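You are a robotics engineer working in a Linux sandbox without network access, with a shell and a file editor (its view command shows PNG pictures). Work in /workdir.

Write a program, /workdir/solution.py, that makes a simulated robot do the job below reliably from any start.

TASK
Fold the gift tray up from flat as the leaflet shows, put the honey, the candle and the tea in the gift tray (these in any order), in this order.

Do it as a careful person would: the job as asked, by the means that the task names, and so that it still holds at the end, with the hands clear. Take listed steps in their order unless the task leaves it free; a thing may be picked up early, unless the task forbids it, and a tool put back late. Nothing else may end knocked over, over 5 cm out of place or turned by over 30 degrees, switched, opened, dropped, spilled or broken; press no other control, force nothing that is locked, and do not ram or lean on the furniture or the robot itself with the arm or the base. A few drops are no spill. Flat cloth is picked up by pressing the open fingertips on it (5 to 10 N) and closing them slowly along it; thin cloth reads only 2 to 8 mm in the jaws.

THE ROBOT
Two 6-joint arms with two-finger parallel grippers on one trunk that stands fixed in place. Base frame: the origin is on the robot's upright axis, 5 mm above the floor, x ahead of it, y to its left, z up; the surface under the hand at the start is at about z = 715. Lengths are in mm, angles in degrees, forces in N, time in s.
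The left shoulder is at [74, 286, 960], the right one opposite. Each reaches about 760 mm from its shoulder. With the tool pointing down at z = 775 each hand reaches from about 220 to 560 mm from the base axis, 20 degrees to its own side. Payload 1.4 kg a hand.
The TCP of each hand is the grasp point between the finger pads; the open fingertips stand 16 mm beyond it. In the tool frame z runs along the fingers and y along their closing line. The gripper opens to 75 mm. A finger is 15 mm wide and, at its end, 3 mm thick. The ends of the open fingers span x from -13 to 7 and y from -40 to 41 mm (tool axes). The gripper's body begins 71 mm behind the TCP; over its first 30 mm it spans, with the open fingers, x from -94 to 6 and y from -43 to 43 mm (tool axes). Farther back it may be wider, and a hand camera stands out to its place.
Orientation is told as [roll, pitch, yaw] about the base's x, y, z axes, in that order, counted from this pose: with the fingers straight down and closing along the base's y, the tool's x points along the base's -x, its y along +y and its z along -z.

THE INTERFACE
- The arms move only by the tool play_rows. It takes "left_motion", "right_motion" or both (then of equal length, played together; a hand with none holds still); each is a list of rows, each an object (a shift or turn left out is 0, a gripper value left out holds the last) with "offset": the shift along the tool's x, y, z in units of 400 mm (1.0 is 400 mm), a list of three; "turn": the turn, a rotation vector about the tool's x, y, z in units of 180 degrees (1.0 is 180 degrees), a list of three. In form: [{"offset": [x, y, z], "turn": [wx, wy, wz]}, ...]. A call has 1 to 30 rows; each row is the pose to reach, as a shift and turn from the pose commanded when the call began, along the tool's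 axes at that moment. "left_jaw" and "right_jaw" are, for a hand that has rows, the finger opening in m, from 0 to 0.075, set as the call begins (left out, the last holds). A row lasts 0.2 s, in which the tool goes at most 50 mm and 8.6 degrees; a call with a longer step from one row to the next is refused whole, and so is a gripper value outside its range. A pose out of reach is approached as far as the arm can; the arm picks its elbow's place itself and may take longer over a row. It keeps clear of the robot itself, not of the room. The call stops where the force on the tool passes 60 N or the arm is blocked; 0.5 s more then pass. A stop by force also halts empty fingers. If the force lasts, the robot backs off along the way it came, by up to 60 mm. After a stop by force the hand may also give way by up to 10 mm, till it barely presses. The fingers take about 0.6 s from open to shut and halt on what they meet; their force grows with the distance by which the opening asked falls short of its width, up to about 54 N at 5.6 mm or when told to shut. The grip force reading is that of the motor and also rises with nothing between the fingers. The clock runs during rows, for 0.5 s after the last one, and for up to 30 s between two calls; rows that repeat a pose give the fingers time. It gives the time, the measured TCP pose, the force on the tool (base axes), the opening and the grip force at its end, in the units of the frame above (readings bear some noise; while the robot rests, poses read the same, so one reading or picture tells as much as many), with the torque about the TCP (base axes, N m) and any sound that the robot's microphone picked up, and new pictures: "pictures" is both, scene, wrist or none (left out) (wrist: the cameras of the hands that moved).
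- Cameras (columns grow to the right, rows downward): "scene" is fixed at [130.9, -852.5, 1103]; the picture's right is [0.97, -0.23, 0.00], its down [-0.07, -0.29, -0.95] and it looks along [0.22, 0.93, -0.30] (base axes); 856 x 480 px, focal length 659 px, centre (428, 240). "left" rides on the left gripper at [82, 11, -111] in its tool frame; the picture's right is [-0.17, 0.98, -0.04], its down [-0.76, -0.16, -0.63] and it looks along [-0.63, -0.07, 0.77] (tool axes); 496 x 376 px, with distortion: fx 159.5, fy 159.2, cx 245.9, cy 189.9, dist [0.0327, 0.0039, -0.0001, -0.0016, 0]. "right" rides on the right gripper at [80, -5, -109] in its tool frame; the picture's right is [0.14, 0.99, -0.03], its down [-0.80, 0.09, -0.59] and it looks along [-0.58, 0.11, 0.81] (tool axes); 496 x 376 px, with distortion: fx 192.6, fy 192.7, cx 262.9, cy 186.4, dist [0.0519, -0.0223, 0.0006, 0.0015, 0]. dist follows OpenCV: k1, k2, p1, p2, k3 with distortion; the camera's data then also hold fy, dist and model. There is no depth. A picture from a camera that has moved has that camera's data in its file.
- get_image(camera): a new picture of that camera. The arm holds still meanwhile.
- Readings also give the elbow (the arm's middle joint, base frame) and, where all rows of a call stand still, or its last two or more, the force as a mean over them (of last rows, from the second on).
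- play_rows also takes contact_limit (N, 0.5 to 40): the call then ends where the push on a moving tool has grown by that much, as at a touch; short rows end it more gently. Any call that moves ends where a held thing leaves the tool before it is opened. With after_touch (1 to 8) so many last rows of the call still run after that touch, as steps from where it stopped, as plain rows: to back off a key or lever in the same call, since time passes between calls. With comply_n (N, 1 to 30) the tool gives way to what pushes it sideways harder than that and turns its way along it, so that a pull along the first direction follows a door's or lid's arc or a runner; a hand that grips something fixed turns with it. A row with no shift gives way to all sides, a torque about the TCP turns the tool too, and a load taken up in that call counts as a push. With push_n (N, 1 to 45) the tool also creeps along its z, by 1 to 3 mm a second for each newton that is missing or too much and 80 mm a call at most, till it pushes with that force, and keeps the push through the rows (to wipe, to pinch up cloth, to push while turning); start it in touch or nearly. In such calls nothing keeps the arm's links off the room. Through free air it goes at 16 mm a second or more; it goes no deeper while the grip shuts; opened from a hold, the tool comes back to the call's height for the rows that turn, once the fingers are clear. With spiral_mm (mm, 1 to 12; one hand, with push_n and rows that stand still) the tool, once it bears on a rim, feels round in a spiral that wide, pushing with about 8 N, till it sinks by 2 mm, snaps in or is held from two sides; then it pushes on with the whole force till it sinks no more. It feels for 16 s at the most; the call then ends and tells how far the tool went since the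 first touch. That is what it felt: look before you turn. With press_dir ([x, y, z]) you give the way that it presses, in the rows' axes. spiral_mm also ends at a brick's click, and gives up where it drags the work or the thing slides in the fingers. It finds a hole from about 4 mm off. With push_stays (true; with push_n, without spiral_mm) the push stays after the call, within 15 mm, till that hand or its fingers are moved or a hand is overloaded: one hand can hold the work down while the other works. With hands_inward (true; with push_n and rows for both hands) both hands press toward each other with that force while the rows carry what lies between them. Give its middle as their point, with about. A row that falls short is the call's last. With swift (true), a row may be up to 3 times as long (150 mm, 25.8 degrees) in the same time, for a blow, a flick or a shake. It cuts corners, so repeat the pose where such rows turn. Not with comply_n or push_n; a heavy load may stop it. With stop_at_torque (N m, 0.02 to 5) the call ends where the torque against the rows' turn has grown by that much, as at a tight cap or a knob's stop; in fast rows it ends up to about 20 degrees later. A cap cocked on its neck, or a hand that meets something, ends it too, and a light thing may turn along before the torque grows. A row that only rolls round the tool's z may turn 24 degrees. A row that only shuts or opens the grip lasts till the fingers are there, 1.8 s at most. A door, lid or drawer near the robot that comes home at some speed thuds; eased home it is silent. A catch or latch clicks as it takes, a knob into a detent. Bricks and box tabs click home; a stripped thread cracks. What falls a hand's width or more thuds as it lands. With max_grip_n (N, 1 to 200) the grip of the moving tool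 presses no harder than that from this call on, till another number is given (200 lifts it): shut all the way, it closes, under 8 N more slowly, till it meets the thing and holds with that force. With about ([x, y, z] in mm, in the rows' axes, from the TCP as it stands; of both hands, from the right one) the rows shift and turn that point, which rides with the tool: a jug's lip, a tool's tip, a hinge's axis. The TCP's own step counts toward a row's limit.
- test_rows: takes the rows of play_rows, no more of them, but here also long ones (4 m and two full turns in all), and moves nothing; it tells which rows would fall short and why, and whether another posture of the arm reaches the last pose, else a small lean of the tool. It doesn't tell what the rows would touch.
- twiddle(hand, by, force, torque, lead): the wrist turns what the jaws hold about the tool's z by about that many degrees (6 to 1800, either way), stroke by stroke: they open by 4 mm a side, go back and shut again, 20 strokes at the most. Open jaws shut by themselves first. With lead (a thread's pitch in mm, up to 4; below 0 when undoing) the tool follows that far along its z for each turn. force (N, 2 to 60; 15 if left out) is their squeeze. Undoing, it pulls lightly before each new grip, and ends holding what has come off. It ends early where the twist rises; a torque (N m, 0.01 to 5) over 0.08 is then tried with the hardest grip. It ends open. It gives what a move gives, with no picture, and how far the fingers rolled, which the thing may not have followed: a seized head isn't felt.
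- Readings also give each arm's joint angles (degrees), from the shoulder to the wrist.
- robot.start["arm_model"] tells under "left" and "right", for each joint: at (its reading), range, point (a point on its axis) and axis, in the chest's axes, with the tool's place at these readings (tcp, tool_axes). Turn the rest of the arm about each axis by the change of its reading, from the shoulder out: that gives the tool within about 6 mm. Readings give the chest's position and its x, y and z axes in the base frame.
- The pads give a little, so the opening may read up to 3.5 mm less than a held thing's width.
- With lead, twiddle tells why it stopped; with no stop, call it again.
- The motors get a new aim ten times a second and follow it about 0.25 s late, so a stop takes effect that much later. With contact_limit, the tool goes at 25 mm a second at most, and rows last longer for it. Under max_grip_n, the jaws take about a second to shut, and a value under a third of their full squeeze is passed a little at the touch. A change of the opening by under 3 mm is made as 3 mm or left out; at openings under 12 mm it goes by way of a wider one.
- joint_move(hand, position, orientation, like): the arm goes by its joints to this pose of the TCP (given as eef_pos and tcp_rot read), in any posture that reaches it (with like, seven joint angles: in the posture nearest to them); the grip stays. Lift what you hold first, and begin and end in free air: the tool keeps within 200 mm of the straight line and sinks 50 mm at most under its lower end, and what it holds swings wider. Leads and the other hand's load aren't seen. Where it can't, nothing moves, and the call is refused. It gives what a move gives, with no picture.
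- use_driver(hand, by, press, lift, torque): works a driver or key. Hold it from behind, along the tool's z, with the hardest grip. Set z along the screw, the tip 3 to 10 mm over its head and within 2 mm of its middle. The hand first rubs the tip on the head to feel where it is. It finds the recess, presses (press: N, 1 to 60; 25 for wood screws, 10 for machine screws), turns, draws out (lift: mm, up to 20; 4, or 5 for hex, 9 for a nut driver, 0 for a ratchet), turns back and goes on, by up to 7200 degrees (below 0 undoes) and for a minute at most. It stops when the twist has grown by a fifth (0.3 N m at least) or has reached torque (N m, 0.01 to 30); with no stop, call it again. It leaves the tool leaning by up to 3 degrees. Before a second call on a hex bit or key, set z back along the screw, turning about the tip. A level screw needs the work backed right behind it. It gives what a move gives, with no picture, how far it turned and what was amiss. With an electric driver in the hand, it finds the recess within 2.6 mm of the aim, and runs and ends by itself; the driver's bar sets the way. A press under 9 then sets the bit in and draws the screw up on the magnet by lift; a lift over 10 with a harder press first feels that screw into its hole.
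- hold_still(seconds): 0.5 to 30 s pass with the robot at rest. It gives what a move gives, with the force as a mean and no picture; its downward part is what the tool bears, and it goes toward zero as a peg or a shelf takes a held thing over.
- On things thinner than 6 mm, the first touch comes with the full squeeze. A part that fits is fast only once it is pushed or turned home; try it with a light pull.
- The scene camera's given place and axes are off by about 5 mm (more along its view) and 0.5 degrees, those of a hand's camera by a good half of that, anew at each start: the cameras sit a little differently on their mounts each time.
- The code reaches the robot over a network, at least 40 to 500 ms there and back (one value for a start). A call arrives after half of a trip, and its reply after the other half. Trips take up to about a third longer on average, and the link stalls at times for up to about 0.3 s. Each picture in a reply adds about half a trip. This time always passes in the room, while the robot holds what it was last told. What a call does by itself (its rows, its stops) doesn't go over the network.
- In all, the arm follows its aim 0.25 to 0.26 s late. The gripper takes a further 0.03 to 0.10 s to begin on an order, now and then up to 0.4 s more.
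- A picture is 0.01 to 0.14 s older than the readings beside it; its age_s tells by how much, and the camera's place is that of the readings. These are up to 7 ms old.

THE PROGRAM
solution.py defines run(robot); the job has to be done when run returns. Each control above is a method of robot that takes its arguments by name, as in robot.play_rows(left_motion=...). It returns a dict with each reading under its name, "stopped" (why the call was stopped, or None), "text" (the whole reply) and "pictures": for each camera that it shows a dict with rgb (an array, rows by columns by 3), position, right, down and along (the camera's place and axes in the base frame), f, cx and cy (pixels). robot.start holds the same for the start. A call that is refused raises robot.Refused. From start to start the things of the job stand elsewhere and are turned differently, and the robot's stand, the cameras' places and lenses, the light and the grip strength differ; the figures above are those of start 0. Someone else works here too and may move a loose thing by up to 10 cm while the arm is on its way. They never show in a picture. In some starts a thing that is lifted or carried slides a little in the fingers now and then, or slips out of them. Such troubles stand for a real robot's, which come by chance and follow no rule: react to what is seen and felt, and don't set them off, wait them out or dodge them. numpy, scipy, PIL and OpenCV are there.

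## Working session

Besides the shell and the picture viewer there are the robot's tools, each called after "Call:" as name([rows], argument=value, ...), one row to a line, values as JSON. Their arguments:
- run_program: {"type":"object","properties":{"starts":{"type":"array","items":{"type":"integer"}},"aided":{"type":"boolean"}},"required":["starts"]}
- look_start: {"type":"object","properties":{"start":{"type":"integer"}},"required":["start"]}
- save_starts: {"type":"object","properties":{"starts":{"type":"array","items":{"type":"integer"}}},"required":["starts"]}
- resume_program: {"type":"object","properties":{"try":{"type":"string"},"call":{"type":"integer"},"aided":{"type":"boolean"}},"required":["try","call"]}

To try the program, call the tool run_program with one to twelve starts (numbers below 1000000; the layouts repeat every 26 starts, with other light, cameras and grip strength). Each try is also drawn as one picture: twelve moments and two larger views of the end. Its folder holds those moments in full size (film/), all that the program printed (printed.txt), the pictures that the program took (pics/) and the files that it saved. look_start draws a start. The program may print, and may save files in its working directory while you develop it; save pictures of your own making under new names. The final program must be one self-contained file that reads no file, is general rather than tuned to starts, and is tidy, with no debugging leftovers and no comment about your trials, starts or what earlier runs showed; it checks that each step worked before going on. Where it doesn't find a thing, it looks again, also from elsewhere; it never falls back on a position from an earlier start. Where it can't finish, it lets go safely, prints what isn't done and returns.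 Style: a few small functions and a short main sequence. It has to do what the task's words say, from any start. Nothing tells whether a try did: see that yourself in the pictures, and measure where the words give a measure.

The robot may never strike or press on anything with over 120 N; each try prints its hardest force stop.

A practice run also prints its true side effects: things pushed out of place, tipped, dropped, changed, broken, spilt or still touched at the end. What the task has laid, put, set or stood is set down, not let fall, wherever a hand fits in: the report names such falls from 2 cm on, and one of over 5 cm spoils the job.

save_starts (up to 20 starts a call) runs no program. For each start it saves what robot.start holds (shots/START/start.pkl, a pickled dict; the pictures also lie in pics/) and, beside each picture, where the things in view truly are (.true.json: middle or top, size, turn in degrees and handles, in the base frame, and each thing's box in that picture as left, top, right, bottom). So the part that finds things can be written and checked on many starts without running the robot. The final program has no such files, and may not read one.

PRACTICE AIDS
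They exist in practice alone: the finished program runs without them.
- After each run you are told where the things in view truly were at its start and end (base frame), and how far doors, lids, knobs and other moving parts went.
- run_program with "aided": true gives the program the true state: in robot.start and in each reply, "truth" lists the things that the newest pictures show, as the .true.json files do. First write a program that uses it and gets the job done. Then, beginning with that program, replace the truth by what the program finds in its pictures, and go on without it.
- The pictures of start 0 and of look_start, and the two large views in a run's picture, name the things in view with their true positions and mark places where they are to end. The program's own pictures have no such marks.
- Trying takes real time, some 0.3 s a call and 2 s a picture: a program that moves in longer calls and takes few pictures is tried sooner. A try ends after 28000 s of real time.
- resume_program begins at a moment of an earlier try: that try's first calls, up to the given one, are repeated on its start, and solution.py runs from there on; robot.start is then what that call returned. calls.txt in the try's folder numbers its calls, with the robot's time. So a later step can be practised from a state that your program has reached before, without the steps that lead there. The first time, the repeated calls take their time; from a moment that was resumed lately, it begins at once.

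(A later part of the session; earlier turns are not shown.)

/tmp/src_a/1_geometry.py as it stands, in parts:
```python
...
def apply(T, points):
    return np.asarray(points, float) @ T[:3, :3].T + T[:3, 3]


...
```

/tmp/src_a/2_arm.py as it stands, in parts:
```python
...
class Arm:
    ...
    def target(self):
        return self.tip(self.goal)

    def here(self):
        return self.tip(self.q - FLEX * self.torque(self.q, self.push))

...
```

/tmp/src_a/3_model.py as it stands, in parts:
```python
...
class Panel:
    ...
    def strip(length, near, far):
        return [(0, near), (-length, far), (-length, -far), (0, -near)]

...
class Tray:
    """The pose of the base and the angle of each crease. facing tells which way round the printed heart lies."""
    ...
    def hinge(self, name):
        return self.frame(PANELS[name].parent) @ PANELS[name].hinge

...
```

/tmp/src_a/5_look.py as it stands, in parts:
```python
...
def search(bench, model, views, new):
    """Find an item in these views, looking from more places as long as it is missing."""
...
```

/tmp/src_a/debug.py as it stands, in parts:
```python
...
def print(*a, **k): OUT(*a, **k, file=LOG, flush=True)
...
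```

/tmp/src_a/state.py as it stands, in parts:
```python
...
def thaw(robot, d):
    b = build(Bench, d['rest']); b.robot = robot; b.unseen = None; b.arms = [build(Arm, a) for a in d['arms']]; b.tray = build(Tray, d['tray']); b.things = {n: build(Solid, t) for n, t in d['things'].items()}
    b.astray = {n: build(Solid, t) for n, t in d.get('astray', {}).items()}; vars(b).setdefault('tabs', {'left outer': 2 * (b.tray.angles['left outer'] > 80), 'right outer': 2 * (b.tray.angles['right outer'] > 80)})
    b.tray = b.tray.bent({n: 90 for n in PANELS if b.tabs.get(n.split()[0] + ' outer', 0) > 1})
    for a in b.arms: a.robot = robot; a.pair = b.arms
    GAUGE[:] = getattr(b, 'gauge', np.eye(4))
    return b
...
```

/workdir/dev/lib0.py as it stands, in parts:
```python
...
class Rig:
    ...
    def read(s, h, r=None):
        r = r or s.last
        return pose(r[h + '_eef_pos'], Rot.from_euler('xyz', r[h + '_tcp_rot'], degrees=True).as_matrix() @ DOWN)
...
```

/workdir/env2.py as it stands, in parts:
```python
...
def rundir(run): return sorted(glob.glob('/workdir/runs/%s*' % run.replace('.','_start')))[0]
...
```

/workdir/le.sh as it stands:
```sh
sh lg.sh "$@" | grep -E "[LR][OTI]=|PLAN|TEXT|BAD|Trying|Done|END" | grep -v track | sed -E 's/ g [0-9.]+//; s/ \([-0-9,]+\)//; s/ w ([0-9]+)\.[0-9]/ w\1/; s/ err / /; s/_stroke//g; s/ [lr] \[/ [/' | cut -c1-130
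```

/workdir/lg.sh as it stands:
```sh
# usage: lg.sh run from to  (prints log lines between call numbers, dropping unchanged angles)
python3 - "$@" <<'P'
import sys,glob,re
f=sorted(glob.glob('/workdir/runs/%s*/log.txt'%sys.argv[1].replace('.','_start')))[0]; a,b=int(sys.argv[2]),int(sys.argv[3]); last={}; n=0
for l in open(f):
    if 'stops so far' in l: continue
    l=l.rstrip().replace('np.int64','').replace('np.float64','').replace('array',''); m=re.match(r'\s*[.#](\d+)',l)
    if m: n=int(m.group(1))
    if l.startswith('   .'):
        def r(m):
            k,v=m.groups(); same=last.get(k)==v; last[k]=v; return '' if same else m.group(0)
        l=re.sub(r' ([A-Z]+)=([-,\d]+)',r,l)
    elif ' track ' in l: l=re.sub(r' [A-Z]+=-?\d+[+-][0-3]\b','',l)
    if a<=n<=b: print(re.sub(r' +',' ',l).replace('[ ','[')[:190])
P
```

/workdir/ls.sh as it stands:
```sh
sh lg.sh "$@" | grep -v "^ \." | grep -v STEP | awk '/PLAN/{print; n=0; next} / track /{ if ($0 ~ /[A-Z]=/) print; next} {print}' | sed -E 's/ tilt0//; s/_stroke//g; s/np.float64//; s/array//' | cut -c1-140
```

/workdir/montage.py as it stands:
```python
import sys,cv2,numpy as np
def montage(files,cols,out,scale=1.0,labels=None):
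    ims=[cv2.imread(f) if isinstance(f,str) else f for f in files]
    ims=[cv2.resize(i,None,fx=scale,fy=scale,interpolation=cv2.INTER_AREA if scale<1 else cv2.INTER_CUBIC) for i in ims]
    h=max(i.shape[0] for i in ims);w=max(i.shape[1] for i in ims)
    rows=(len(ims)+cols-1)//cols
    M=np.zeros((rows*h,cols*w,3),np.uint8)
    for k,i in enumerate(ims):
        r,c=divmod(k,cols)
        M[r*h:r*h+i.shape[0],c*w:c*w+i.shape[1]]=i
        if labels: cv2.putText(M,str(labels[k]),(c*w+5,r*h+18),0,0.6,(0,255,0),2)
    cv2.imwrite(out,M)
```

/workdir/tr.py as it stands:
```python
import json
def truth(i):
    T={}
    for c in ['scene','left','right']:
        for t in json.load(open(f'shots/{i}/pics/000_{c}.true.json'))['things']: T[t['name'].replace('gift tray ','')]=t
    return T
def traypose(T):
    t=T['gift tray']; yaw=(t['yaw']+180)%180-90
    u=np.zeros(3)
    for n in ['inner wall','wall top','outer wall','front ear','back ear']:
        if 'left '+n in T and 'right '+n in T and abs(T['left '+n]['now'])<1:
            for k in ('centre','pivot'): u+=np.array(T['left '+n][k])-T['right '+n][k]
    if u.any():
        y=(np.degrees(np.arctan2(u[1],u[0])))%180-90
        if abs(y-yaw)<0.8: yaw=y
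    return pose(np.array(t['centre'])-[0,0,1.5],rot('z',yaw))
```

Call:
run_program(starts=[2,3,4,5,6,7], aided=true)

```text
start 2: the program ran to its end; ended at 1327 s after 694 calls; force stops 0; side effects: none; picture: runs/066_start2/film.png
truly, at the start (base frame, mm): gift tray middle [343.0, -14.0, 728.0], turned -92.0 degrees; honey middle [445.0, 285.0, 755.0], turned 118.0 degrees; gift tray inside top [347.0, -14.0, 729.0], turned -92.0 degrees; candle middle [506.0, -313.0, 760.0], turned -24.0 degrees; tea middle [322.0, -303.0, 766.0], turned -93.0 degrees; gift tray front wall middle [250.0, -11.0, 728.0], turned to 0.0 degrees (shut 90.0, open 0.0); gift tray left front ear middle [255.0, 118.0, 728.0], turned to 0.0 degrees (shut 90.0, open 0.0); gift tray left outer wall middle [347.0, 116.0, 728.0], turned to 0.0 degrees (shut 90.0, open 0.0); gift tray left wall top middle [347.0, 146.0, 728.0], turned to 0.0 degrees (shut 90.0, open 0.0); gift tray left inner wall middle [348.0, 175.0, 728.0], turned to 0.0 degrees (shut 90.0, open 0.0); gift tray right inner wall middle [338.0, -203.0, 728.0], turned to 0.0 degrees (shut 90.0, open 0.0); gift tray right wall top middle [339.0, -174.0, 728.0], turned to 0.0 degrees (shut 90.0, open 0.0); gift tray back wall middle [436.0, -17.0, 728.0], turned to 0.0 degrees (shut 90.0, open 0.0); gift tray left back ear middle [438.0, 113.0, 728.0], turned to 0.0 degrees (shut 90.0, open 0.0); gift tray right outer wall middle [339.0, -144.0, 728.0], turned to 0.0 degrees (shut 90.0, open 0.0); gift tray right front ear middle [248.0, -141.0, 728.0], turned to 0.0 degrees (shut 90.0, open 0.0)
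truly, at the end (base frame, mm): gift tray middle [375.0, -8.0, 728.0], turned -92.0 degrees; honey middle [445.0, 285.0, 755.0], turned 118.0 degrees; gift tray inside top [379.0, -8.0, 729.0], turned -92.0 degrees; candle middle [506.0, -313.0, 760.0], turned -24.0 degrees; tea middle [322.0, -303.0, 766.0], turned -93.0 degrees; gift tray left inner wall middle [380.0, 140.0, 773.0], turned to 61.7 degrees (shut 90.0, open 0.0); gift tray right inner wall middle [369.0, -197.0, 728.0], turned to -0.0 degrees (shut 90.0, open 0.0); gift tray left wall top middle [380.0, 148.0, 747.0], turned to 33.8 degrees (shut 90.0, open 0.0); gift tray right wall top middle [369.0, -168.0, 728.0], turned to 0.0 degrees (shut 90.0, open 0.0); gift tray left front ear middle [338.0, 95.0, 756.0], turned to 86.2 degrees (shut 90.0, open 0.0); gift tray right front ear middle [331.0, -109.0, 756.0], turned to 85.1 degrees (shut 90.0, open 0.0); gift tray left outer wall middle [379.0, 121.0, 736.0], turned to 17.5 degrees (shut 90.0, open 0.0); gift tray right outer wall middle [370.0, -138.0, 728.0], turned to 0.0 degrees (shut 90.0, open 0.0); gift tray right back ear middle [416.0, -114.0, 759.0], turned to 80.0 degrees (shut 90.0, open 0.0); gift tray left back ear middle [422.0, 95.0, 759.0], turned to 81.6 degrees (shut 90.0, open 0.0); gift tray front wall middle [305.0, -5.0, 754.0], turned to 83.1 degrees (shut 90.0, open 0.0)
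truly, parts that move: gift tray front wall turns from 90 (shut) to 0 (open) degrees: 0 at the start, 0 to 155.6 on the way, 83.1 at the end; gift tray left front ear turns from 90 (shut) to 0 (open) degrees: 0 at the start, -61.9 to 155.8 on the way, 86.2 at the end; gift tray left outer wall turns from 90 (shut) to 0 (open) degrees: 0 at the start, 0 to 91.5 on the way, 17.5 at the end; gift tray left wall top turns from 90 (shut) to 0 (open) degrees: 0 at the start, 0 to 69.8 on the way, 33.8 at the end; gift tray left inner wall turns from 90 (shut) to 0 (open) degrees: 0 at the start, 0 to 113.9 on the way, 61.7 at the end; gift tray right inner wall turns from 90 (shut) to 0 (open) degrees: 0 at the start, 0 to 0 on the way, -0 at the end; gift tray right wall top turns from 90 (shut) to 0 (open) degrees: 0 at the start, 0 to 0 on the way, 0 at the end; gift tray back wall turns from 90 (shut) to 0 (open) degrees: 0 at the start, 0 to 151.4 on the way, 76.2 at the end
Not done: could not close the left end; the steps after it are left undone.
END calls 694 time 1326.8 cpu 89

start 3: the program ran to its end; ended at 1073 s after 521 calls; force stops 0; side effects: none; picture: runs/066_start3/film.png
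truly, at the start (base frame, mm): gift tray middle [402.0, 82.0, 723.0], turned -91.0 degrees; honey middle [306.0, 379.0, 752.0], turned 153.0 degrees; gift tray inside top [406.0, 81.0, 724.0], turned -91.0 degrees; candle middle [257.0, -237.0, 755.0], turned 4.0 degrees; tea middle [458.0, -184.0, 761.0], turned -30.0 degrees; gift tray right front ear middle [309.0, -47.0, 723.0], turned to 0.0 degrees (shut 90.0, open 0.0); gift tray left front ear middle [312.0, 212.0, 723.0], turned to 0.0 degrees (shut 90.0, open 0.0); gift tray left outer wall middle [404.0, 212.0, 723.0], turned to 0.0 degrees (shut 90.0, open 0.0); gift tray right wall top middle [400.0, -78.0, 723.0], turned to 0.0 degrees (shut 90.0, open 0.0); gift tray right inner wall middle [400.0, -108.0, 723.0], turned to 0.0 degrees (shut 90.0, open 0.0); gift tray left wall top middle [405.0, 241.0, 723.0], turned to 0.0 degrees (shut 90.0, open 0.0); gift tray right outer wall middle [401.0, -48.0, 723.0], turned to 0.0 degrees (shut 90.0, open 0.0); gift tray front wall middle [309.0, 83.0, 723.0], turned to 0.0 degrees (shut 90.0, open 0.0); gift tray left inner wall middle [405.0, 271.0, 723.0], turned to 0.0 degrees (shut 90.0, open 0.0); gift tray left back ear middle [496.0, 210.0, 723.0], turned to 0.0 degrees (shut 90.0, open 0.0); gift tray back wall middle [495.0, 80.0, 723.0], turned to 0.0 degrees (shut 90.0, open 0.0)
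truly, at the end (base frame, mm): gift tray middle [384.0, 5.0, 723.0], turned -90.0 degrees; honey middle [358.0, -44.0, 755.0], turned 93.0 degrees; gift tray inside top [388.0, 5.0, 724.0], turned -90.0 degrees; candle middle [357.0, 60.0, 758.0], turned -37.0 degrees; tea middle [405.0, 3.0, 764.0], turned 45.0 degrees; gift tray left wall top middle [384.0, 105.0, 776.0], turned to 85.1 degrees (shut 90.0, open 0.0); gift tray right wall top middle [383.0, -95.0, 776.0], turned to 86.0 degrees (shut 90.0, open 0.0); gift tray left outer wall middle [384.0, 108.0, 749.0], turned to 89.5 degrees (shut 90.0, open 0.0); gift tray left inner wall middle [384.0, 101.0, 750.0], turned to 94.1 degrees (shut 90.0, open 0.0); gift tray right outer wall middle [383.0, -99.0, 749.0], turned to 89.5 degrees (shut 90.0, open 0.0); gift tray right inner wall middle [383.0, -92.0, 750.0], turned to 93.2 degrees (shut 90.0, open 0.0); gift tray front wall middle [317.0, 5.0, 749.0], turned to 89.9 degrees (shut 90.0, open 0.0); gift tray back wall middle [450.0, 5.0, 749.0], turned to 89.4 degrees (shut 90.0, open 0.0)
truly, parts that move: gift tray right front ear turns from 90 (shut) to 0 (open) degrees: 0 at the start, -52.4 to 154.3 on the way, 89.6 at the end; gift tray left front ear turns from 90 (shut) to 0 (open) degrees: 0 at the start, -52.2 to 156.6 on the way, 89.6 at the end; gift tray left outer wall turns from 90 (shut) to 0 (open) degrees: 0 at the start, 0 to 90.7 on the way, 89.5 at the end; gift tray right wall top turns from 90 (shut) to 0 (open) degrees: 0 at the start, 0 to 100 on the way, 86 at the end; gift tray right inner wall turns from 90 (shut) to 0 (open) degrees: 0 at the start, -0.1 to 119.5 on the way, 93.2 at the end; gift tray left wall top turns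 from 90 (shut) to 0 (open) degrees: 0 at the start, 0 to 99.5 on the way, 85.1 at the end; gift tray right outer wall turns from 90 (shut) to 0 (open) degrees: 0 at the start, 0 to 90.5 on the way, 89.5 at the end; gift tray front wall turns from 90 (shut) to 0 (open) degrees: 0 at the start, 0 to 152.9 on the way, 89.9 at the end
Trying again to fold the back wall: stopped in row 23 (right hand): the arm was blocked (hand on something outside); the commanded pose is now the mea
Done: the tray is folded and the honey, the candle and the tea stand in it.
END calls 521 time 1073.4 cpu 81

start 4: the program ran to its end; ended at 1393 s after 760 calls; force stops 1, the hardest at 60 N; side effects: none; picture: runs/066_start4/film.png
truly, at the start (base frame, mm): gift tray middle [386.0, 106.0, 720.0], turned -104.0 degrees; honey middle [508.0, 396.0, 747.0], turned -128.0 degrees; gift tray inside top [390.0, 105.0, 721.0], turned -104.0 degrees; candle middle [419.0, -276.0, 755.0], turned 114.0 degrees; tea middle [304.0, -288.0, 757.0], turned -163.0 degrees; gift tray right inner wall middle [342.0, -78.0, 720.0], turned to 0.0 degrees (shut 90.0, open 0.0); gift tray left front ear middle [327.0, 253.0, 720.0], turned to 0.0 degrees (shut 90.0, open 0.0); gift tray right wall top middle [348.0, -50.0, 720.0], turned to 0.0 degrees (shut 90.0, open 0.0); gift tray right outer wall middle [355.0, -21.0, 720.0], turned to 0.0 degrees (shut 90.0, open 0.0); gift tray left outer wall middle [416.0, 232.0, 720.0], turned to 0.0 degrees (shut 90.0, open 0.0); gift tray front wall middle [295.0, 127.0, 720.0], turned to 0.0 degrees (shut 90.0, open 0.0); gift tray left wall top middle [423.0, 261.0, 720.0], turned to 0.0 degrees (shut 90.0, open 0.0); gift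 tray right front ear middle [266.0, 1.0, 720.0], turned to 0.0 degrees (shut 90.0, open 0.0); gift tray left inner wall middle [430.0, 290.0, 720.0], turned to 0.0 degrees (shut 90.0, open 0.0); gift tray right back ear middle [445.0, -42.0, 720.0], turned to 0.0 degrees (shut 90.0, open 0.0); gift tray left back ear middle [505.0, 210.0, 720.0], turned to 0.0 degrees (shut 90.0, open 0.0)
truly, at the end (base frame, mm): gift tray middle [370.0, 56.0, 720.0], turned -90.0 degrees; honey middle [508.0, 396.0, 747.0], turned -128.0 degrees; gift tray inside top [374.0, 56.0, 721.0], turned -90.0 degrees; candle middle [419.0, -276.0, 755.0], turned 114.0 degrees; tea middle [304.0, -288.0, 757.0], turned -163.0 degrees; gift tray left wall top middle [369.0, 156.0, 773.0], turned to 89.2 degrees (shut 90.0, open 0.0); gift tray left outer wall middle [369.0, 160.0, 747.0], turned to 89.5 degrees (shut 90.0, open 0.0); gift tray left inner wall middle [369.0, 152.0, 747.0], turned to 90.0 degrees (shut 90.0, open 0.0); gift tray right inner wall middle [370.0, -94.0, 763.0], turned to 43.0 degrees (shut 90.0, open 0.0); gift tray right wall top middle [370.0, -101.0, 735.0], turned to 51.8 degrees (shut 90.0, open 0.0); gift tray right outer wall middle [370.0, -73.0, 726.0], turned to 12.6 degrees (shut 90.0, open 0.0); gift tray front wall middle [303.0, 56.0, 747.0], turned to 89.9 degrees (shut 90.0, open 0.0); gift tray right front ear middle [333.0, -46.0, 745.0], turned to 85.4 degrees (shut 90.0, open 0.0); gift tray right back ear middle [407.0, -47.0, 745.0], turned to 84.5 degrees (shut 90.0, open 0.0); gift tray back wall middle [436.0, 56.0, 747.0], turned to 89.6 degrees (shut 90.0, open 0.0)
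truly, parts that move: gift tray right inner wall turns from 90 (shut) to 0 (open) degrees: 0 at the start, 0 to 87.6 on the way, 43 at the end; gift tray left front ear turns from 90 (shut) to 0 (open) degrees: 0 at the start, -41.7 to 153.1 on the way, 89.6 at the end; gift tray right wall top turns from 90 (shut) to 0 (open) degrees: 0 at the start, 0 to 100 on the way, 51.8 at the end; gift tray right outer wall turns from 90 (shut) to 0 (open) degrees: 0 at the start, -0.1 to 90.5 on the way, 12.6 at the end; gift tray left outer wall turns from 90 (shut) to 0 (open) degrees: 0 at the start, 0 to 90.5 on the way, 89.5 at the end; gift tray front wall turns from 90 (shut) to 0 (open) degrees: 0 at the start, 0 to 150 on the way, 89.9 at the end; gift tray left wall top turns from 90 (shut) to 0 (open) degrees: 0 at the start, 0 to 99.7 on the way, 89.2 at the end; gift tray right front ear turns from 90 (shut) to 0 (open) degrees: 0 at the start, -41.7 to 154.1 on the way, 85.4 at the end
Trying again to close the right end: stopped in row 2 (right hand): the held thing left the tool; the commanded pose is now the measured one
Trying again to close the right end: stopped in row 3 (left hand): the force on the tool passed its limit at 60 N (the readings are from after the sto
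Not done: could not close the right end; the steps after it are left undone.
END calls 760 time 1393.0 cpu 89

start 5: the program ran to its end; ended at 1289 s after 655 calls; force stops 0; side effects: none; picture: runs/066_start5/film.png
truly, at the start (base frame, mm): gift tray middle [424.0, 81.0, 730.0], turned -99.0 degrees; honey middle [263.0, 358.0, 758.0], turned -105.0 degrees; gift tray inside top [428.0, 81.0, 732.0], turned -99.0 degrees; candle middle [543.0, -198.0, 765.0], turned 66.0 degrees; tea middle [596.0, -87.0, 766.0], turned -71.0 degrees; gift tray left front ear middle [353.0, 223.0, 730.0], turned to 0.0 degrees (shut 90.0, open 0.0); gift tray front wall middle [332.0, 96.0, 730.0], turned to 0.0 degrees (shut 90.0, open 0.0); gift tray left outer wall middle [444.0, 210.0, 730.0], turned to 0.0 degrees (shut 90.0, open 0.0); gift tray left wall top middle [449.0, 239.0, 730.0], turned to 0.0 degrees (shut 90.0, open 0.0); gift tray left inner wall middle [453.0, 268.0, 730.0], turned to 0.0 degrees (shut 90.0, open 0.0); gift tray left back ear middle [535.0, 196.0, 730.0], turned to 0.0 degrees (shut 90.0, open 0.0); gift tray back wall middle [517.0, 67.0, 730.0], turned to 0.0 degrees (shut 90.0, open 0.0); gift tray right front ear middle [314.0, -33.0, 730.0], turned to 0.0 degrees (shut 90.0, open 0.0); gift tray right outer wall middle [405.0, -47.0, 730.0], turned to 0.0 degrees (shut 90.0, open 0.0); gift tray right wall top middle [400.0, -77.0, 730.0], turned to 0.0 degrees (shut 90.0, open 0.0); leaflet middle [670.0, 219.0, 848.0], turned -84.0 degrees
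truly, at the end (base frame, mm): gift tray middle [388.0, 41.0, 730.0], turned -88.0 degrees; honey middle [263.0, 358.0, 758.0], turned -105.0 degrees; gift tray inside top [392.0, 41.0, 732.0], turned -88.0 degrees; candle middle [543.0, -198.0, 765.0], turned 66.0 degrees; tea middle [596.0, -87.0, 766.0], turned -71.0 degrees; gift tray left inner wall middle [383.0, 192.0, 772.0], turned to 62.6 degrees (shut 90.0, open 0.0); gift tray left wall top middle [383.0, 198.0, 745.0], turned to 32.6 degrees (shut 90.0, open 0.0); gift tray left front ear middle [347.0, 143.0, 756.0], turned to 84.1 degrees (shut 90.0, open 0.0); gift tray left outer wall middle [384.0, 170.0, 736.0], turned to 13.5 degrees (shut 90.0, open 0.0); gift tray right inner wall middle [394.0, -148.0, 730.0], turned to -0.0 degrees (shut 90.0, open 0.0); gift tray left back ear middle [426.0, 146.0, 760.0], turned to 83.2 degrees (shut 90.0, open 0.0); gift tray right wall top middle [393.0, -119.0, 730.0], turned to -0.0 degrees (shut 90.0, open 0.0); gift tray right front ear middle [354.0, -63.0, 756.0], turned to 83.9 degrees (shut 90.0, open 0.0); gift tray right outer wall middle [392.0, -89.0, 730.0], turned to 0.0 degrees (shut 90.0, open 0.0); gift tray right back ear middle [433.0, -61.0, 760.0], turned to 84.1 degrees (shut 90.0, open 0.0); gift tray front wall middle [321.0, 39.0, 757.0], turned to 88.5 degrees (shut 90.0, open 0.0)
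truly, parts that move: gift tray left front ear turns from 90 (shut) to 0 (open) degrees: 0 at the start, -55.3 to 151.5 on the way, 84.1 at the end; gift tray front wall turns from 90 (shut) to 0 (open) degrees: 0 at the start, 0 to 153.8 on the way, 88.5 at the end; gift tray left outer wall turns from 90 (shut) to 0 (open) degrees: 0 at the start, 0 to 92 on the way, 13.5 at the end; gift tray left wall top turns from 90 (shut) to 0 (open) degrees: 0 at the start, 0 to 71.1 on the way, 32.6 at the end; gift tray left inner wall turns from 90 (shut) to 0 (open) degrees: 0 at the start, -0.1 to 122.9 on the way, 62.6 at the end; gift tray left back ear turns from 90 (shut) to 0 (open) degrees: 0 at the start, -16.5 to 150 on the way, 83.2 at the end; gift tray back wall turns from 90 (shut) to 0 (open) degrees: 0 at the start, 0 to 144 on the way, 80.7 at the end; gift tray right front ear turns from 90 (shut) to 0 (open) degrees: 0 at the start, -55.3 to 151.2 on the way, 83.9 at the end
Not done: could not close the left end; the steps after it are left undone.
END calls 655 time 1289.0 cpu 82

start 6: the program ran to its end; ended at 1068 s after 496 calls; force stops 0; side effects: none; picture: runs/066_start6/film.png
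truly, at the start (base frame, mm): gift tray middle [446.0, 70.0, 720.0], turned -91.0 degrees; honey middle [424.0, 406.0, 748.0], turned -130.0 degrees; gift tray inside top [450.0, 70.0, 722.0], turned -91.0 degrees; candle middle [554.0, -163.0, 751.0], turned 62.0 degrees; tea middle [404.0, -247.0, 758.0], turned -100.0 degrees; gift tray left front ear middle [356.0, 200.0, 720.0], turned to 0.0 degrees (shut 90.0, open 0.0); gift tray front wall middle [353.0, 71.0, 720.0], turned to 0.0 degrees (shut 90.0, open 0.0); gift tray left outer wall middle [448.0, 200.0, 720.0], turned to 0.0 degrees (shut 90.0, open 0.0); gift tray left wall top middle [448.0, 230.0, 720.0], turned to 0.0 degrees (shut 90.0, open 0.0); gift tray left inner wall middle [448.0, 259.0, 720.0], turned to 0.0 degrees (shut 90.0, open 0.0); gift tray right front ear middle [352.0, -58.0, 720.0], turned to 0.0 degrees (shut 90.0, open 0.0); gift tray left back ear middle [539.0, 198.0, 720.0], turned to 0.0 degrees (shut 90.0, open 0.0); gift tray back wall middle [539.0, 69.0, 720.0], turned to 0.0 degrees (shut 90.0, open 0.0); gift tray right wall top middle [444.0, -90.0, 720.0], turned to 0.0 degrees (shut 90.0, open 0.0); gift tray right outer wall middle [444.0, -60.0, 720.0], turned to 0.0 degrees (shut 90.0, open 0.0); gift tray right inner wall middle [443.0, -119.0, 720.0], turned to 0.0 degrees (shut 90.0, open 0.0)
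truly, at the end (base frame, mm): gift tray middle [412.0, 74.0, 720.0], turned -88.0 degrees; honey middle [384.0, 130.0, 751.0], turned -109.0 degrees; gift tray inside top [416.0, 74.0, 722.0], turned -88.0 degrees; candle middle [387.0, 16.0, 754.0], turned -22.0 degrees; tea middle [438.0, 51.0, 761.0], turned -58.0 degrees; gift tray left wall top middle [409.0, 174.0, 774.0], turned to 82.4 degrees (shut 90.0, open 0.0); gift tray left front ear middle [372.0, 173.0, 746.0], turned to 89.6 degrees (shut 90.0, open 0.0); gift tray left outer wall middle [409.0, 178.0, 747.0], turned to 89.5 degrees (shut 90.0, open 0.0); gift tray left inner wall middle [409.0, 170.0, 748.0], turned to 96.7 degrees (shut 90.0, open 0.0); gift tray front wall middle [345.0, 72.0, 747.0], turned to 89.4 degrees (shut 90.0, open 0.0); gift tray right wall top middle [415.0, -26.0, 774.0], turned to 82.5 degrees (shut 90.0, open 0.0); gift tray back wall middle [479.0, 76.0, 747.0], turned to 89.4 degrees (shut 90.0, open 0.0); gift tray right front ear middle [378.0, -27.0, 746.0], turned to 89.6 degrees (shut 90.0, open 0.0); gift tray right outer wall middle [415.0, -29.0, 747.0], turned to 89.5 degrees (shut 90.0, open 0.0); gift tray right inner wall middle [415.0, -22.0, 748.0], turned to 96.7 degrees (shut 90.0, open 0.0)
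truly, parts that move: gift tray left front ear turns from 90 (shut) to 0 (open) degrees: 0 at the start, -54.6 to 151.6 on the way, 89.6 at the end; gift tray front wall turns from 90 (shut) to 0 (open) degrees: 0 at the start, 0 to 153.6 on the way, 89.4 at the end; gift tray left outer wall turns from 90 (shut) to 0 (open) degrees: 0 at the start, 0 to 90.9 on the way, 89.5 at the end; gift tray left wall top turns from 90 (shut) to 0 (open) degrees: 0 at the start, 0 to 99.3 on the way, 82.4 at the end; gift tray left inner wall turns from 90 (shut) to 0 (open) degrees: 0 at the start, 0 to 109.8 on the way, 96.7 at the end; gift tray right front ear turns from 90 (shut) to 0 (open) degrees: 0 at the start, -54.6 to 155.3 on the way, 89.6 at the end; gift tray left back ear turns from 90 (shut) to 0 (open) degrees: 0 at the start, -52.1 to 149.1 on the way, 89.6 at the end; gift tray back wall turns from 90 (shut) to 0 (open) degrees: 0 at the start, 0 to 152.8 on the way, 89.4 at the end
Trying again to fold the back wall: stopped in row 30 (left hand): the arm was blocked (hand on something outside); the commanded pose is now the meas
Trying again to fold the back wall: stopped in row 30 (left hand): the arm was blocked (hand on something outside); the commanded pose is now the meas
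Done: the tray is folded and the honey, the candle and the tea stand in it.
END calls 496 time 1068.3 cpu 68

start 7: the program ran to its end; ended at 1035 s after 514 calls; force stops 0; side effects: gift tea broken; picture: runs/066_start7/film.png
truly, at the start (base frame, mm): gift tray middle [457.0, 69.0, 728.0], turned -84.0 degrees; honey middle [421.0, 461.0, 755.0], turned -155.0 degrees; gift tray inside top [461.0, 70.0, 729.0], turned -84.0 degrees; candle middle [599.0, -89.0, 759.0], turned -139.0 degrees; tea middle [526.0, -249.0, 763.0], turned 121.0 degrees; gift tray left front ear middle [353.0, 189.0, 728.0], turned to 0.0 degrees (shut 90.0, open 0.0); gift tray left outer wall middle [445.0, 199.0, 728.0], turned to 0.0 degrees (shut 90.0, open 0.0); gift tray left wall top middle [442.0, 228.0, 728.0], turned to 0.0 degrees (shut 90.0, open 0.0); gift tray left inner wall middle [439.0, 258.0, 728.0], turned to 0.0 degrees (shut 90.0, open 0.0); gift tray front wall middle [365.0, 60.0, 728.0], turned to 0.0 degrees (shut 90.0, open 0.0); gift tray left back ear middle [536.0, 207.0, 728.0], turned to 0.0 degrees (shut 90.0, open 0.0); gift tray back wall middle [550.0, 78.0, 728.0], turned to 0.0 degrees (shut 90.0, open 0.0); gift tray right front ear middle [379.0, -69.0, 728.0], turned to 0.0 degrees (shut 90.0, open 0.0); gift tray right outer wall middle [470.0, -60.0, 728.0], turned to 0.0 degrees (shut 90.0, open 0.0); gift tray right wall top middle [473.0, -90.0, 728.0], turned to 0.0 degrees (shut 90.0, open 0.0); leaflet middle [701.0, 144.0, 846.0], turned -76.0 degrees
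truly, at the end (base frame, mm): gift tray middle [403.0, 93.0, 728.0], turned -88.0 degrees; honey middle [378.0, 143.0, 758.0], turned -139.0 degrees; gift tray inside top [407.0, 93.0, 729.0], turned -88.0 degrees; candle middle [430.0, 93.0, 762.0], turned -142.0 degrees; tea middle [381.0, 34.0, 766.0], turned -42.0 degrees; gift tray left wall top middle [399.0, 193.0, 781.0], turned to 80.7 degrees (shut 90.0, open 0.0); gift tray left outer wall middle [399.0, 196.0, 754.0], turned to 89.5 degrees (shut 90.0, open 0.0); gift tray left inner wall middle [399.0, 189.0, 756.0], turned to 98.4 degrees (shut 90.0, open 0.0); gift tray front wall middle [336.0, 90.0, 754.0], turned to 89.4 degrees (shut 90.0, open 0.0); gift tray back wall middle [470.0, 96.0, 754.0], turned to 89.4 degrees (shut 90.0, open 0.0); gift tray right wall top middle [407.0, -7.0, 781.0], turned to 81.4 degrees (shut 90.0, open 0.0); gift tray right front ear middle [370.0, -9.0, 753.0], turned to 89.6 degrees (shut 90.0, open 0.0); gift tray right outer wall middle [408.0, -11.0, 754.0], turned to 89.5 degrees (shut 90.0, open 0.0); gift tray right inner wall middle [407.0, -4.0, 756.0], turned to 97.7 degrees (shut 90.0, open 0.0)
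truly, parts that move: gift tray left front ear turns from 90 (shut) to 0 (open) degrees: 0 at the start, -27.9 to 154.5 on the way, 89.6 at the end; gift tray left outer wall turns from 90 (shut) to 0 (open) degrees: 0 at the start, 0 to 90.6 on the way, 89.5 at the end; gift tray left wall top turns from 90 (shut) to 0 (open) degrees: 0 at the start, 0 to 98.6 on the way, 80.7 at the end; gift tray left inner wall turns from 90 (shut) to 0 (open) degrees: 0 at the start, -0.1 to 116 on the way, 98.4 at the end; gift tray front wall turns from 90 (shut) to 0 (open) degrees: 0 at the start, 0 to 146.6 on the way, 89.4 at the end; gift tray left back ear turns from 90 (shut) to 0 (open) degrees: 0 at the start, -22.8 to 148.4 on the way, 89.6 at the end; gift tray back wall turns from 90 (shut) to 0 (open) degrees: 0 at the start, 0 to 144.4 on the way, 89.4 at the end; gift tray right front ear turns from 90 (shut) to 0 (open) degrees: 0 at the start, -24.5 to 153.6 on the way, 89.6 at the end
Trying again to fold the back wall: stopped in row 30 (left hand): the arm was blocked; the commanded pose is now the measured one
Trying again to fold the back wall: stopped in row 11 (left hand): the arm was blocked; the commanded pose is now the measured one
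Done: the tray is folded and the honey, the candle and the tea stand in it.
END calls 514 time 1034.9 cpu 69
```

```bash
cd /workdir; sh le.sh 066.2 250 420 | grep -v "ear" | head -64; echo; sh le.sh 066.5 200 420 | grep -v "ear" | head -36
```

```text
#295 t666 PLAN 1.0 r hold [] + 1.0 l nudge ['left outer', 0, 90, 0, 8]
 .318 [-1 161 62] [-1 -5 -12] F [3 1 0] w0 LO=6 LT=69 LI=13
 .319 [1 169 100] [1 0 2] F [0 -2 -2] w0 LT=35 LI=1
#321 t716 PLAN 0.6 r hold [] + 1.0 l end ['left outer', 90, -10, 35]
 .344 [-3 191 25] [-3 5 -3] F [1 0 2] w0 LO=2 LT=43 LI=3
 .345 [-5 165 13] [-5 1 -1] F [0 5 3] w0 LT=60 LI=8
 .346 [-4 161 25] [-4 5 -5] F [-2 3 -2] w0 LO=12 LT=57 LI=6
 .347 [-5 155 43] [-5 6 -4] F [-1 3 -2] w14 LO=37 LT=50 LI=5
 .348 [-5 155 49] [-5 7 -5] F [0 1 -4] w44 LO=52 LT=46 LI=4
 .349 [-4 139 62] [-4 6 -5] F [0 2 -3] w44 LBE=82 LO=63
 .350 [-4 121 65] [-4 5 -5] F [-1 2 -1] w44 LFE=88 LBE=86 LO=76
 .351 [-5 102 63] [-5 2 0] F [-2 4 1] w44 LFE=89 LBE=93 LO=90
 .352 [-5 97 55] [-5 5 4] F [-3 4 4] w44 LFE=90 LBE=96 LT=57 LI=15
 .353 [-5 96 49] [-5 7 12] F [-3 6 8] w44 LFE=100 LBE=97 LO=91 LT=60 LI=33
 .354 [-5 95 48] [-5 7 25] F [-4 6 16] w41 LFE=113 LBE=96 LT=53 LI=55
 .355 [-3 92 46] [-3 -1 31] F [-2 2 21] w27 LI=56
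 .356 [-4 94 52] [-4 -1 34] F [-3 3 17] w38 BW=79 LFE=112 LBE=95 LI=59
 .357 [-2 97 45] [-2 1 27] F [-1 -3 13] w23 FW=87 LFE=89 LBE=89 LO=88 LT=45 LI=90
 .358 [-2 99 46] [-2 1 30] F [-3 -2 15] w16 LT=36 LI=102
 .359 [-2 100 47] [-2 0 32] F [-2 1 16] w13 LO=89 LT=30 LI=110
 .360 [-4 97 46] [-4 -4 30] F [-4 4 17] w13 LFE=90 LBE=91 LO=90 LT=33 LI=111
 .361 [-3 99 46] [-3 -5 29] F [-3 2 15] w12 BW=80 LFE=89 LBE=90 LO=89 LT=39 LI=112
 .362 [-3 100 46] [-3 -6 27] F [-4 1 14] w12 BW=81 LBE=89 LT=45 LI=113
 .363 [-1 100 23] [-1 -7 3] F [2 -3 0] w39 LT=47 LI=106
 .364 [0 97 20] [0 -5 3] F [1 -3 1] w34 LO=88 LT=48 LI=104
 .365 [-3 101 92] [-3 -2 0] F [0 0 -2] w34 LFE=86 LBE=81 LO=51 LT=36 LI=65
#367 t790 PLAN 0.6 r hold [] + 1.0 l end ['left outer', 90, -10, 35]
 .383 [0 99 65] [0 -1 2] F [-3 2 0] w45 LT=37 LI=66
 .384 [0 92 61] [0 0 10] F [-4 4 7] w45 LBE=87 LO=55 LT=42 LI=72
 .385 [0 89 57] [0 0 19] F [-4 4 12] w45 BW=81 LBE=90 LO=57 LT=44 LI=71
 .386 [0 97 49] [0 9 26] F [-5 4 15] w42 LBE=79 LO=48 LT=45 LI=69
 .387 [0 118 38] [0 26 24] F [1 7 12] w29 LBE=69 LO=28 LT=53 LI=66
 .388 [-1 102 21] [-1 8 3] F [-2 5 2] w39 LFE=97 LBE=96 LO=23 LT=60 LI=98
 .389 [-1 110 22] [-1 13 4] F [3 0 -1] w12 FW=86 BW=80 LFE=86 LBE=85 LO=8 LT=59 LI=99
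 .390 [0 113 21] [0 16 5] F [3 -1 1] w7 LFE=81 LBE=80 LT=54 LI=105
 .391 [0 114 21] [1 15 5] F [4 0 2] w7 LFE=80 LBE=79 LT=50 LI=109
 .393 [-1 108 22] [-1 4 5] F [-2 5 4] w6 BW=79 LFE=83 LBE=83 LO=7 LT=51
 .394 [-2 104 23] [-2 -1 5] F [-3 7 4] w7 LFE=88 LBE=88 LO=16 LI=108
 .395 [-2 111 25] [-2 4 5] F [2 -1 1] w39 LFE=86 LBE=81 LT=50 LI=95
 .396 [-2 106 20] [-2 3 3] F [2 -1 0] w34 LO=1 LT=55 LI=105
 .397 [0 103 94] [0 0 2] F [0 0 -2] w34 LO=24 LT=36 LI=65
#399 t841 PLAN 0.6 r hold [] + 1.0 l end ['left outer', 90, -10, 35]
 .410 [-2 151 31] [-2 -5 0] F [-1 1 -2] w0 LO=33
 .411 [3 145 49] [3 -4 2] F [0 1 -2] w15 LO=24
 .412 [2 147 55] [2 -1 1] F [0 1 -3] w45 LO=25
 .413 [2 133 68] [2 -1 1] F [-1 0 -1] w45 LO=24
 .415 [1 99 65] [1 -1 2] F [-4 2 1] w45 LO=27 LT=40 LI=73
 .416 [1 93 57] [1 1 6] F [-3 2 4] w45 LBE=83 LO=28 LT=44 LI=79
 .417 [1 90 54] [1 1 16] F [-3 4 10] w45 LBE=87 LO=30 LT=45
 .418 [1 93 26] [1 5 4] F [0 1 2] w42 LFE=87 LO=14 LT=54 LI=100
 .419 [2 98 17] [2 6 3] F [-1 0 3] w30 LFE=88 LBE=88 LO=15 LT=59 LI=108
 .420 [1 93 20] [1 -2 2] F [-1 3 1] w39 LO=16 LT=55 LI=102

#252 t587 PLAN 1.0 r hold [] + 1.0 l nudge ['left outer', 0, 90, 0, 8]
 .275 [-1 161 61] [0 -5 -12] F [3 1 0] w0 LO=6 LT=71 LI=12
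 .276 [1 170 99] [1 1 1] F [0 0 -1] w0 LT=35
#278 t640 PLAN 1.0 r hold [] + 1.0 l end ['left outer', 90, 0, 42]
 .301 [3 190 25] [3 5 -2] F [-3 0 1] w0 LO=1 LT=42 LI=2
 .302 [-3 164 14] [-3 1 0] F [0 4 3] w0 LO=2 LT=60 LI=5
 .303 [-4 159 26] [-3 3 -3] F [4 5 -2] w0 LO=14 LT=63
 .304 [-3 151 43] [-3 3 -3] F [0 2 -2] w15 LO=39 LT=55 LI=4
 .305 [-2 152 50] [-2 5 -3] F [1 1 -3] w44 LBE=78 LO=53 LT=48 LI=3
 .306 [0 138 64] [0 5 -2] F [-1 2 -2] w44 BW=76 LFE=85 LBE=80 LO=61 LT=49
 .307 [0 118 67] [0 3 -2] F [0 0 -2] w44 FW=84 LFE=87 LBE=84 LO=74
 .308 [1 99 63] [1 -1 1] F [-4 2 1] w44 LFE=89 LBE=92 LO=88 LT=50
 .309 [0 91 54] [0 0 4] F [-5 3 2] w44 BW=77 LFE=90 LBE=98 LO=90 LT=61 LI=12
 .310 [0 89 48] [0 1 11] F [-3 4 6] w44 BW=78 LFE=111 LBE=99 LO=92 LT=57 LI=33
 .311 [0 90 46] [0 2 24] F [-3 4 13] w41 LFE=114 LBE=98 LT=50 LI=56
 .312 [1 89 45] [1 -4 31] F [1 -1 21] w30 FW=85 LFE=111 LBE=97 LO=91 LT=43 LI=67
 .313 [0 91 50] [0 -5 33] F [-2 1 15] w39 BW=79 LT=48 LI=63
 .314 [2 97 43] [2 0 26] F [2 -3 10] w23 FW=86 LFE=89 LBE=89 LO=88 LT=47 LI=92
 .315 [1 99 45] [1 1 29] F [0 -1 14] w14 BW=80 LT=41 LI=106
 .316 [2 99 45] [2 0 31] F [0 -1 12] w11 LO=89 LT=39 LI=113
 .317 [1 99 45] [1 -3 30] F [-1 1 14] w10 BW=81 LT=45 LI=116
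 .318 [0 99 44] [1 -5 28] F [-2 1 14] w9 BW=82 LFE=90 LO=90 LT=48 LI=122
 .319 [1 100 44] [1 -6 26] F [-2 1 12] w9 LBE=90 LT=54 LI=121
 .320 [-2 103 18] [-2 -4 -1] F [2 -3 -1] w39 LFE=89 LBE=89 LO=88 LT=56 LI=103
 .321 [-1 99 15] [-1 -3 0] F [3 -3 0] w36 LT=55 LI=101
 .322 [0 101 92] [0 -1 1] F [0 0 -2] w36 LFE=84 LBE=83 LO=51 LT=37 LI=70
#324 t719 PLAN 1.0 r hold [] + 1.0 l end ['left outer', 90, 0, 42]
 .341 [-1 97 63] [-1 -3 0] F [-4 1 2] w44 LT=38 LI=71
 .342 [-1 93 59] [-1 2 9] F [-4 4 7] w44 LBE=86 LO=53 LT=41 LI=75
 .343 [-1 95 54] [-1 6 17] F [-1 3 10] w45 BW=83 LBE=81 LO=49 LT=44 LI=74
 .344 [-1 100 45] [-1 12 24] F [-1 4 11] w42 BW=84 LBE=80 LO=43 LT=49 LI=70
 .345 [-1 125 21] [-1 32 7] F [0 4 7] w29 BW=90 LBE=73 LO=6 LT=63 LI=73
 .346 [-1 97 19] [-1 2 2] F [-4 3 1] w39 FW=89 BW=82 LFE=93 LBE=92 LO=21 LT=56 LI=104
 .347 [0 105 21] [0 9 3] F [1 -1 2] w9 FW=88 BW=81 LFE=86 LBE=86 LO=11 LT=55 LI=106
 .348 [1 107 19] [1 10 4] F [3 0 2] w5 BW=82 LFE=84 LBE=81 LT=54 LI=107
 .349 [1 109 18] [1 9 4] F [3 -2 1] w3 LT=50 LI=113
```

```bash
cd /workdir && sh le.sh 066.4 250 560 | grep -v "ear" | sed -E 's/ F \[[-0-9 ]+ (-?[0-9]+)\]/ F\1/' | awk '/nudge..right/{f=1} f' | head -64; cat > e6.py <<'P'
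import glob,re,sys
for f in sorted(glob.glob('runs/0[5-9]*/log.txt')):
    if int(f[5:8])<int(sys.argv[1]): continue
    out=[];cur=None
    for l in open(f):
        if 'PLAN' in l:
            k=re.findall(r'(\w+)_stroke',l)[-1]; cur=[k,'',0,0,0,l.split()[0]]; out.append(cur)
        elif cur and l.startswith('   .'):
            m=re.search(r'FW=(\d+) BW=(\d+)',l)
            if m:
                cur[3]=max(cur[3],*map(int,m.groups())); cur[4]='%s/%s'%m.groups()
                if not cur[1]: cur[1]=cur[4]
        elif cur: cur[2]+=l.count('click')
    print(f[5:8],f[14:-8],' '.join({'crease':'c%d>%s'%(c[3],c[4]),'ear':'e>%s'%c[4],'grip':'g>%s'%c[4],'end':'END(%s)%s'%(c[1],'+'*c[2] or '-')}.get(c[0],'') for c in out).replace('   ','')[:260])
P
python3 e6.py 62
```

```text
062 0 
062 2 
062 3 
062 4 
063 2 g>0  g>75/79 c155>91/79 c150>91/88 e>91/88 e>87/88 e>87/88 e>87/88 e>87/88 e>87/88 e>87/88
064 0 g>0 c159>92/73 c153>92/90 e>88/90 e>88/85 g>88/85 e>87/85 e>87/86  g>88/86 END(88/86)- END(88/86)- g>89/86 END()- g>89/86 END(89/86)- g>89/90 END(89/90)- END(89/85)++  g>89/88 END(89/88)- END(89/88)- g>89/88 END(89/88)- g>89/88 END(89/88)++
064 2 g>0  c153>90/69 c150>90/88 e>85/88 e>85/83 e>85/83 e>85/83  END(85/83)- END(84/81)- END(82/79)- END(72/72)- g>79/72 END(79/72)- END(72/72)- END(73/72)- END(73/73)- END(79/76)- END(80/78)- END(81/79)-
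064 3 g>74/78 c151>88/78 c139>88/85 e>88/85 e>88/85 e>88/85 e>88/85 e>88/85
064 4 g>0  c147>86/79 g>86/79 e>83/79 g>86/79 e>86/75 e>82/75 e>82/75  END(82/75)- END(82/80)- END(67/63)- END(67/63)- END(84/80)- g>84/79 END(84/79)- END(84/80)- END(84/80)- END(84/80)- END(84/80)- END(84/80)-
065 1  END(88/82)++  END(88/89)++
066 2 g>0  c155>91/79 c151>91/89 e>86/89 e>86/84 e>86/84 e>86/84  END(86/84)- END(87/81)- END(86/79)- END(85/79)- END(83/77)- END(84/77)- END(84/76)- END(83/77)- END(83/77)- END(84/76)- END(84/75)-
066 3 c152>89/79 c141>89/86 e>85/86 e>85/82 e>85/82 e>85/82  END(85/82)++  g>89/88 END(89/88)++ g>89/89
066 4 g>0 c150>87/79 c154>87/90 e>84/90 e>84/86 e>83/86 e>83/85  END(83/85)++  END(88/88)- END(88/88)- END(87/89)- END(90/89)- END(90/89)- END(89/89)- END(88/89)- END(90/89)-  END(90/90)- END(90/89)-
066 5  g>0 c153>90/82 e>86/82 e>86/77 e>85/77 e>85/77  END(85/77)- END(86/82)- END(87/82)- END(86/79)- END(89/80)- END(88/80)- END(88/80)- END(86/80)- END(87/79)- END(89/81)- END(88/80)-
066 6  c153>89/59 c152>89/88 e>85/88 e>85/85 e>85/85 e>85/80  END(85/80)++  END(88/88)++
066 7 c146>86/77 c144>86/85 e>83/85 e>83/81 e>83/81 e>83/82  END(83/82)++  END(88/87)++ g>89/89
```

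```bash
cd /workdir && cat > e7.py <<'P'
# end strokes in hinge coordinates: e7.py run from to
exec(open('env2.py').read())
import re
d=rundir(sys.argv[1]); a0,a1=map(int,sys.argv[2:4]); D={x['n']:x for x in pickle.load(open(d+'/data.pkl','rb'))}; R=pickle.load(open(d+'/record.pkl','rb')); b=thaw(None,R[-1]['state']); on=None; skip=int(sys.argv[4]) if len(sys.argv)>4 else 0; upto=int(sys.argv[5]) if len(sys.argv)>5 else 99
for l in open(d+'/log.txt'):
    m=re.match(r'\s*[.#](\d+)',l)
    if not m or not a0<=int(m.group(1))<=a1: continue
    n=int(m.group(1))
    if 'PLAN' in l:
        m=re.search(r"end_stroke \['(\w+)(.*)",l); on=m and m.group(1); k=None
        if on: print(n,on,m.group(2)[8:])
    elif on and 'TEXT' in l: print('   ',l[10:60].strip())
    elif on and l.startswith('   .') and l.split()[1]==on[0]:
        x=D[n]; a=b.arms[x['side']<0]; a.q,a.goal,a.push=x['q'],x['goal'],x['push']; H=inv(Tray(x['tray']).hinge(on+' outer')); T=H@a.here(); G=H@a.target()
        if k is None and G[0,3]<-60 and G[2,3]<12: k=0
        if k is None or (k==0 and G[0,3]<-95): continue
        k+=1
        tips=sorted((apply(T,(0,s*x['w']/2,0)) for s in (1,-1)),key=lambda p:-p[0]); A=dict(re.findall(r'([A-Z]+)=(-?\d+)',l)); E=on[0].upper(); F=H[:3,:3]@x['F']; e=(T-G)[:3,3]
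        if skip<k<=upto: print(' %d in%d,%d out%d,%d e%d,%d F%d,%d'%(n,*np.round([*tips[0][::2],*tips[1][::2],*e[::2],*F[::2]])),'/'.join(A.get(E+c,'0') for c in 'OTI'),'/'.join(A.get(c,'0') for c in ('FW','BW',E+'FE',E+'BE')))
P
for r in 066.2 066.3 066.6 066.7 066.4; do python3 e7.py $r 200 500 7 11 | head -12 | awk -v r=$r 'r!="066.2"||NR<7'; done; sh ls.sh 066.4 360 480 | grep -v "track"
```

```text
321 left  90, -10, 35]
 351 in21,70 out-20,52 e-2,0 F-4,1 90/46/4 86/78/89/93
 352 in27,61 out-15,46 e-5,4 F-4,4 90/57/15 86/78/90/96
 353 in30,52 out-14,43 e-7,12 F-6,8 91/60/33 86/78/100/97
 354 in29,46 out-12,46 e-7,25 F-6,16 91/53/55 86/78/113/96
367 left  90, -10, 35]
310 left  90, 0, 42]
 338 in21,68 out-19,50 e-3,-2 F-3,-1 90/50/3 85/82/90/91
 339 in27,58 out-15,43 e-6,2 F-3,4 90/68/6 85/82/92/92
 340 in31,46 out-12,37 e-5,7 F-3,6 90/90/10 85/85/94/93
 341 in37,30 out-5,30 e1,10 F-3,6 90/99/25 86/86/91/91
    heard: click, click
396 right  -90, 20, 35]
 421 in16,68 out-25,51 e-7,-3 F-4,2 90/49/3 89/88/90/90
 422 in22,57 out-20,43 e-10,0 F-6,4 90/78/7 89/88/90/90
 423 in39,46 out-5,36 e3,4 F-4,3 90/95/8 89/88/90/90
 424 in41,32 out-1,31 e5,9 F-3,5 90/100/22 89/88/90/90
    heard: click, click
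310 left  90, 0, 42]
 340 in22,69 out-19,51 e-2,-1 F-2,2 88/51/4 85/80/89/90
 341 in30,59 out-12,44 e-3,3 F-2,3 90/67/8 85/81/90/94
 342 in35,47 out-9,38 e-1,7 F-3,4 90/86/11 85/84/96/95
 343 in41,29 out0,28 e5,8 F-3,4 90/98/24 86/86/90/93
    heard: click, click
382 right  -90, 0, 42]
 411 in23,69 out-18,51 e-1,-1 F-4,1 88/52/3 88/88/89/89
 412 in30,58 out-12,43 e-3,2 F-4,3 90/71/7 88/88/90/90
 413 in38,45 out-6,35 e2,5 F-3,3 90/91/9 88/88/90/90
 414 in41,29 out-1,28 e5,9 F-4,5 90/99/21 88/88/90/90
    heard: click, click
310 left  90, 0, 42]
 340 in22,72 out-19,54 e-2,2 F-2,1 88/50/3 83/81/89/89
 341 in31,60 out-11,45 e-2,4 F-3,2 90/65/9 83/81/90/93
 342 in33,49 out-11,40 e-3,9 F-4,4 90/78/17 84/83/90/94
 343 in39,30 out-3,29 e3,10 F-2,4 90/93/29 85/85/90/93
    heard: click, click
382 right  -90, 10, 35]
 412 in23,73 out-17,55 e0,2 F-2,1 86/58/3 88/87/89/89
 413 in32,61 out-10,46 e0,4 F-3,2 90/74/6 88/87/90/90
 414 in40,48 out-4,38 e4,7 F-3,3 90/92/8 88/87/90/90
 415 in39,34 out-2,33 e4,12 F-4,5 90/99/21 88/88/90/90
    heard: click, click
288 left  90, 0, 42]
 316 in23,70 out-18,52 e-1,0 F-2,1 88/49/3 83/85/89/89
 317 in31,59 out-11,43 e-2,3 F-3,4 90/67/7 83/85/90/90
 318 in32,45 out-12,35 e-4,5 F-3,5 90/93/10 85/85/90/90
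 319 in36,29 out-6,28 e0,8 F-1,6 90/99/27 86/86/90/90
    heard: click, click
358 right  -90, 0, 42]
 387 in22,70 out-19,52 e-2,0 F-2,2 89/49/4 88/88/89/89
 388 in30,59 out-12,44 e-3,3 F-4,3 90/70/8 88/88/90/90
 389 in36,44 out-8,35 e-1,4 F-4,3 90/95/9 88/88/90/90
 390 in38,30 out-4,29 e2,10 F-4,5 90/100/24 88/88/90/90
    stopped in row 2 (right hand): the held thing left
#391 TEXT stopped in row 2 (right hand): the held thing left the tool; the commanded pose is now the measured one
Trying again to close the right end: stopped in row 2 (right hand): the held thing left the tool; the commanded pose is now the measured one
#405 t817 PLAN 0.8 l hold [] + 1.0 r end ['right outer', -90, 0, 42]
#445 t884 PLAN 0.8 l hold [] + 1.0 r end ['right outer', -90, 0, 42]
#477 t933 PLAN 0.9 l hold [] + 1.0 r end ['right outer', -90, 0, 42]
```

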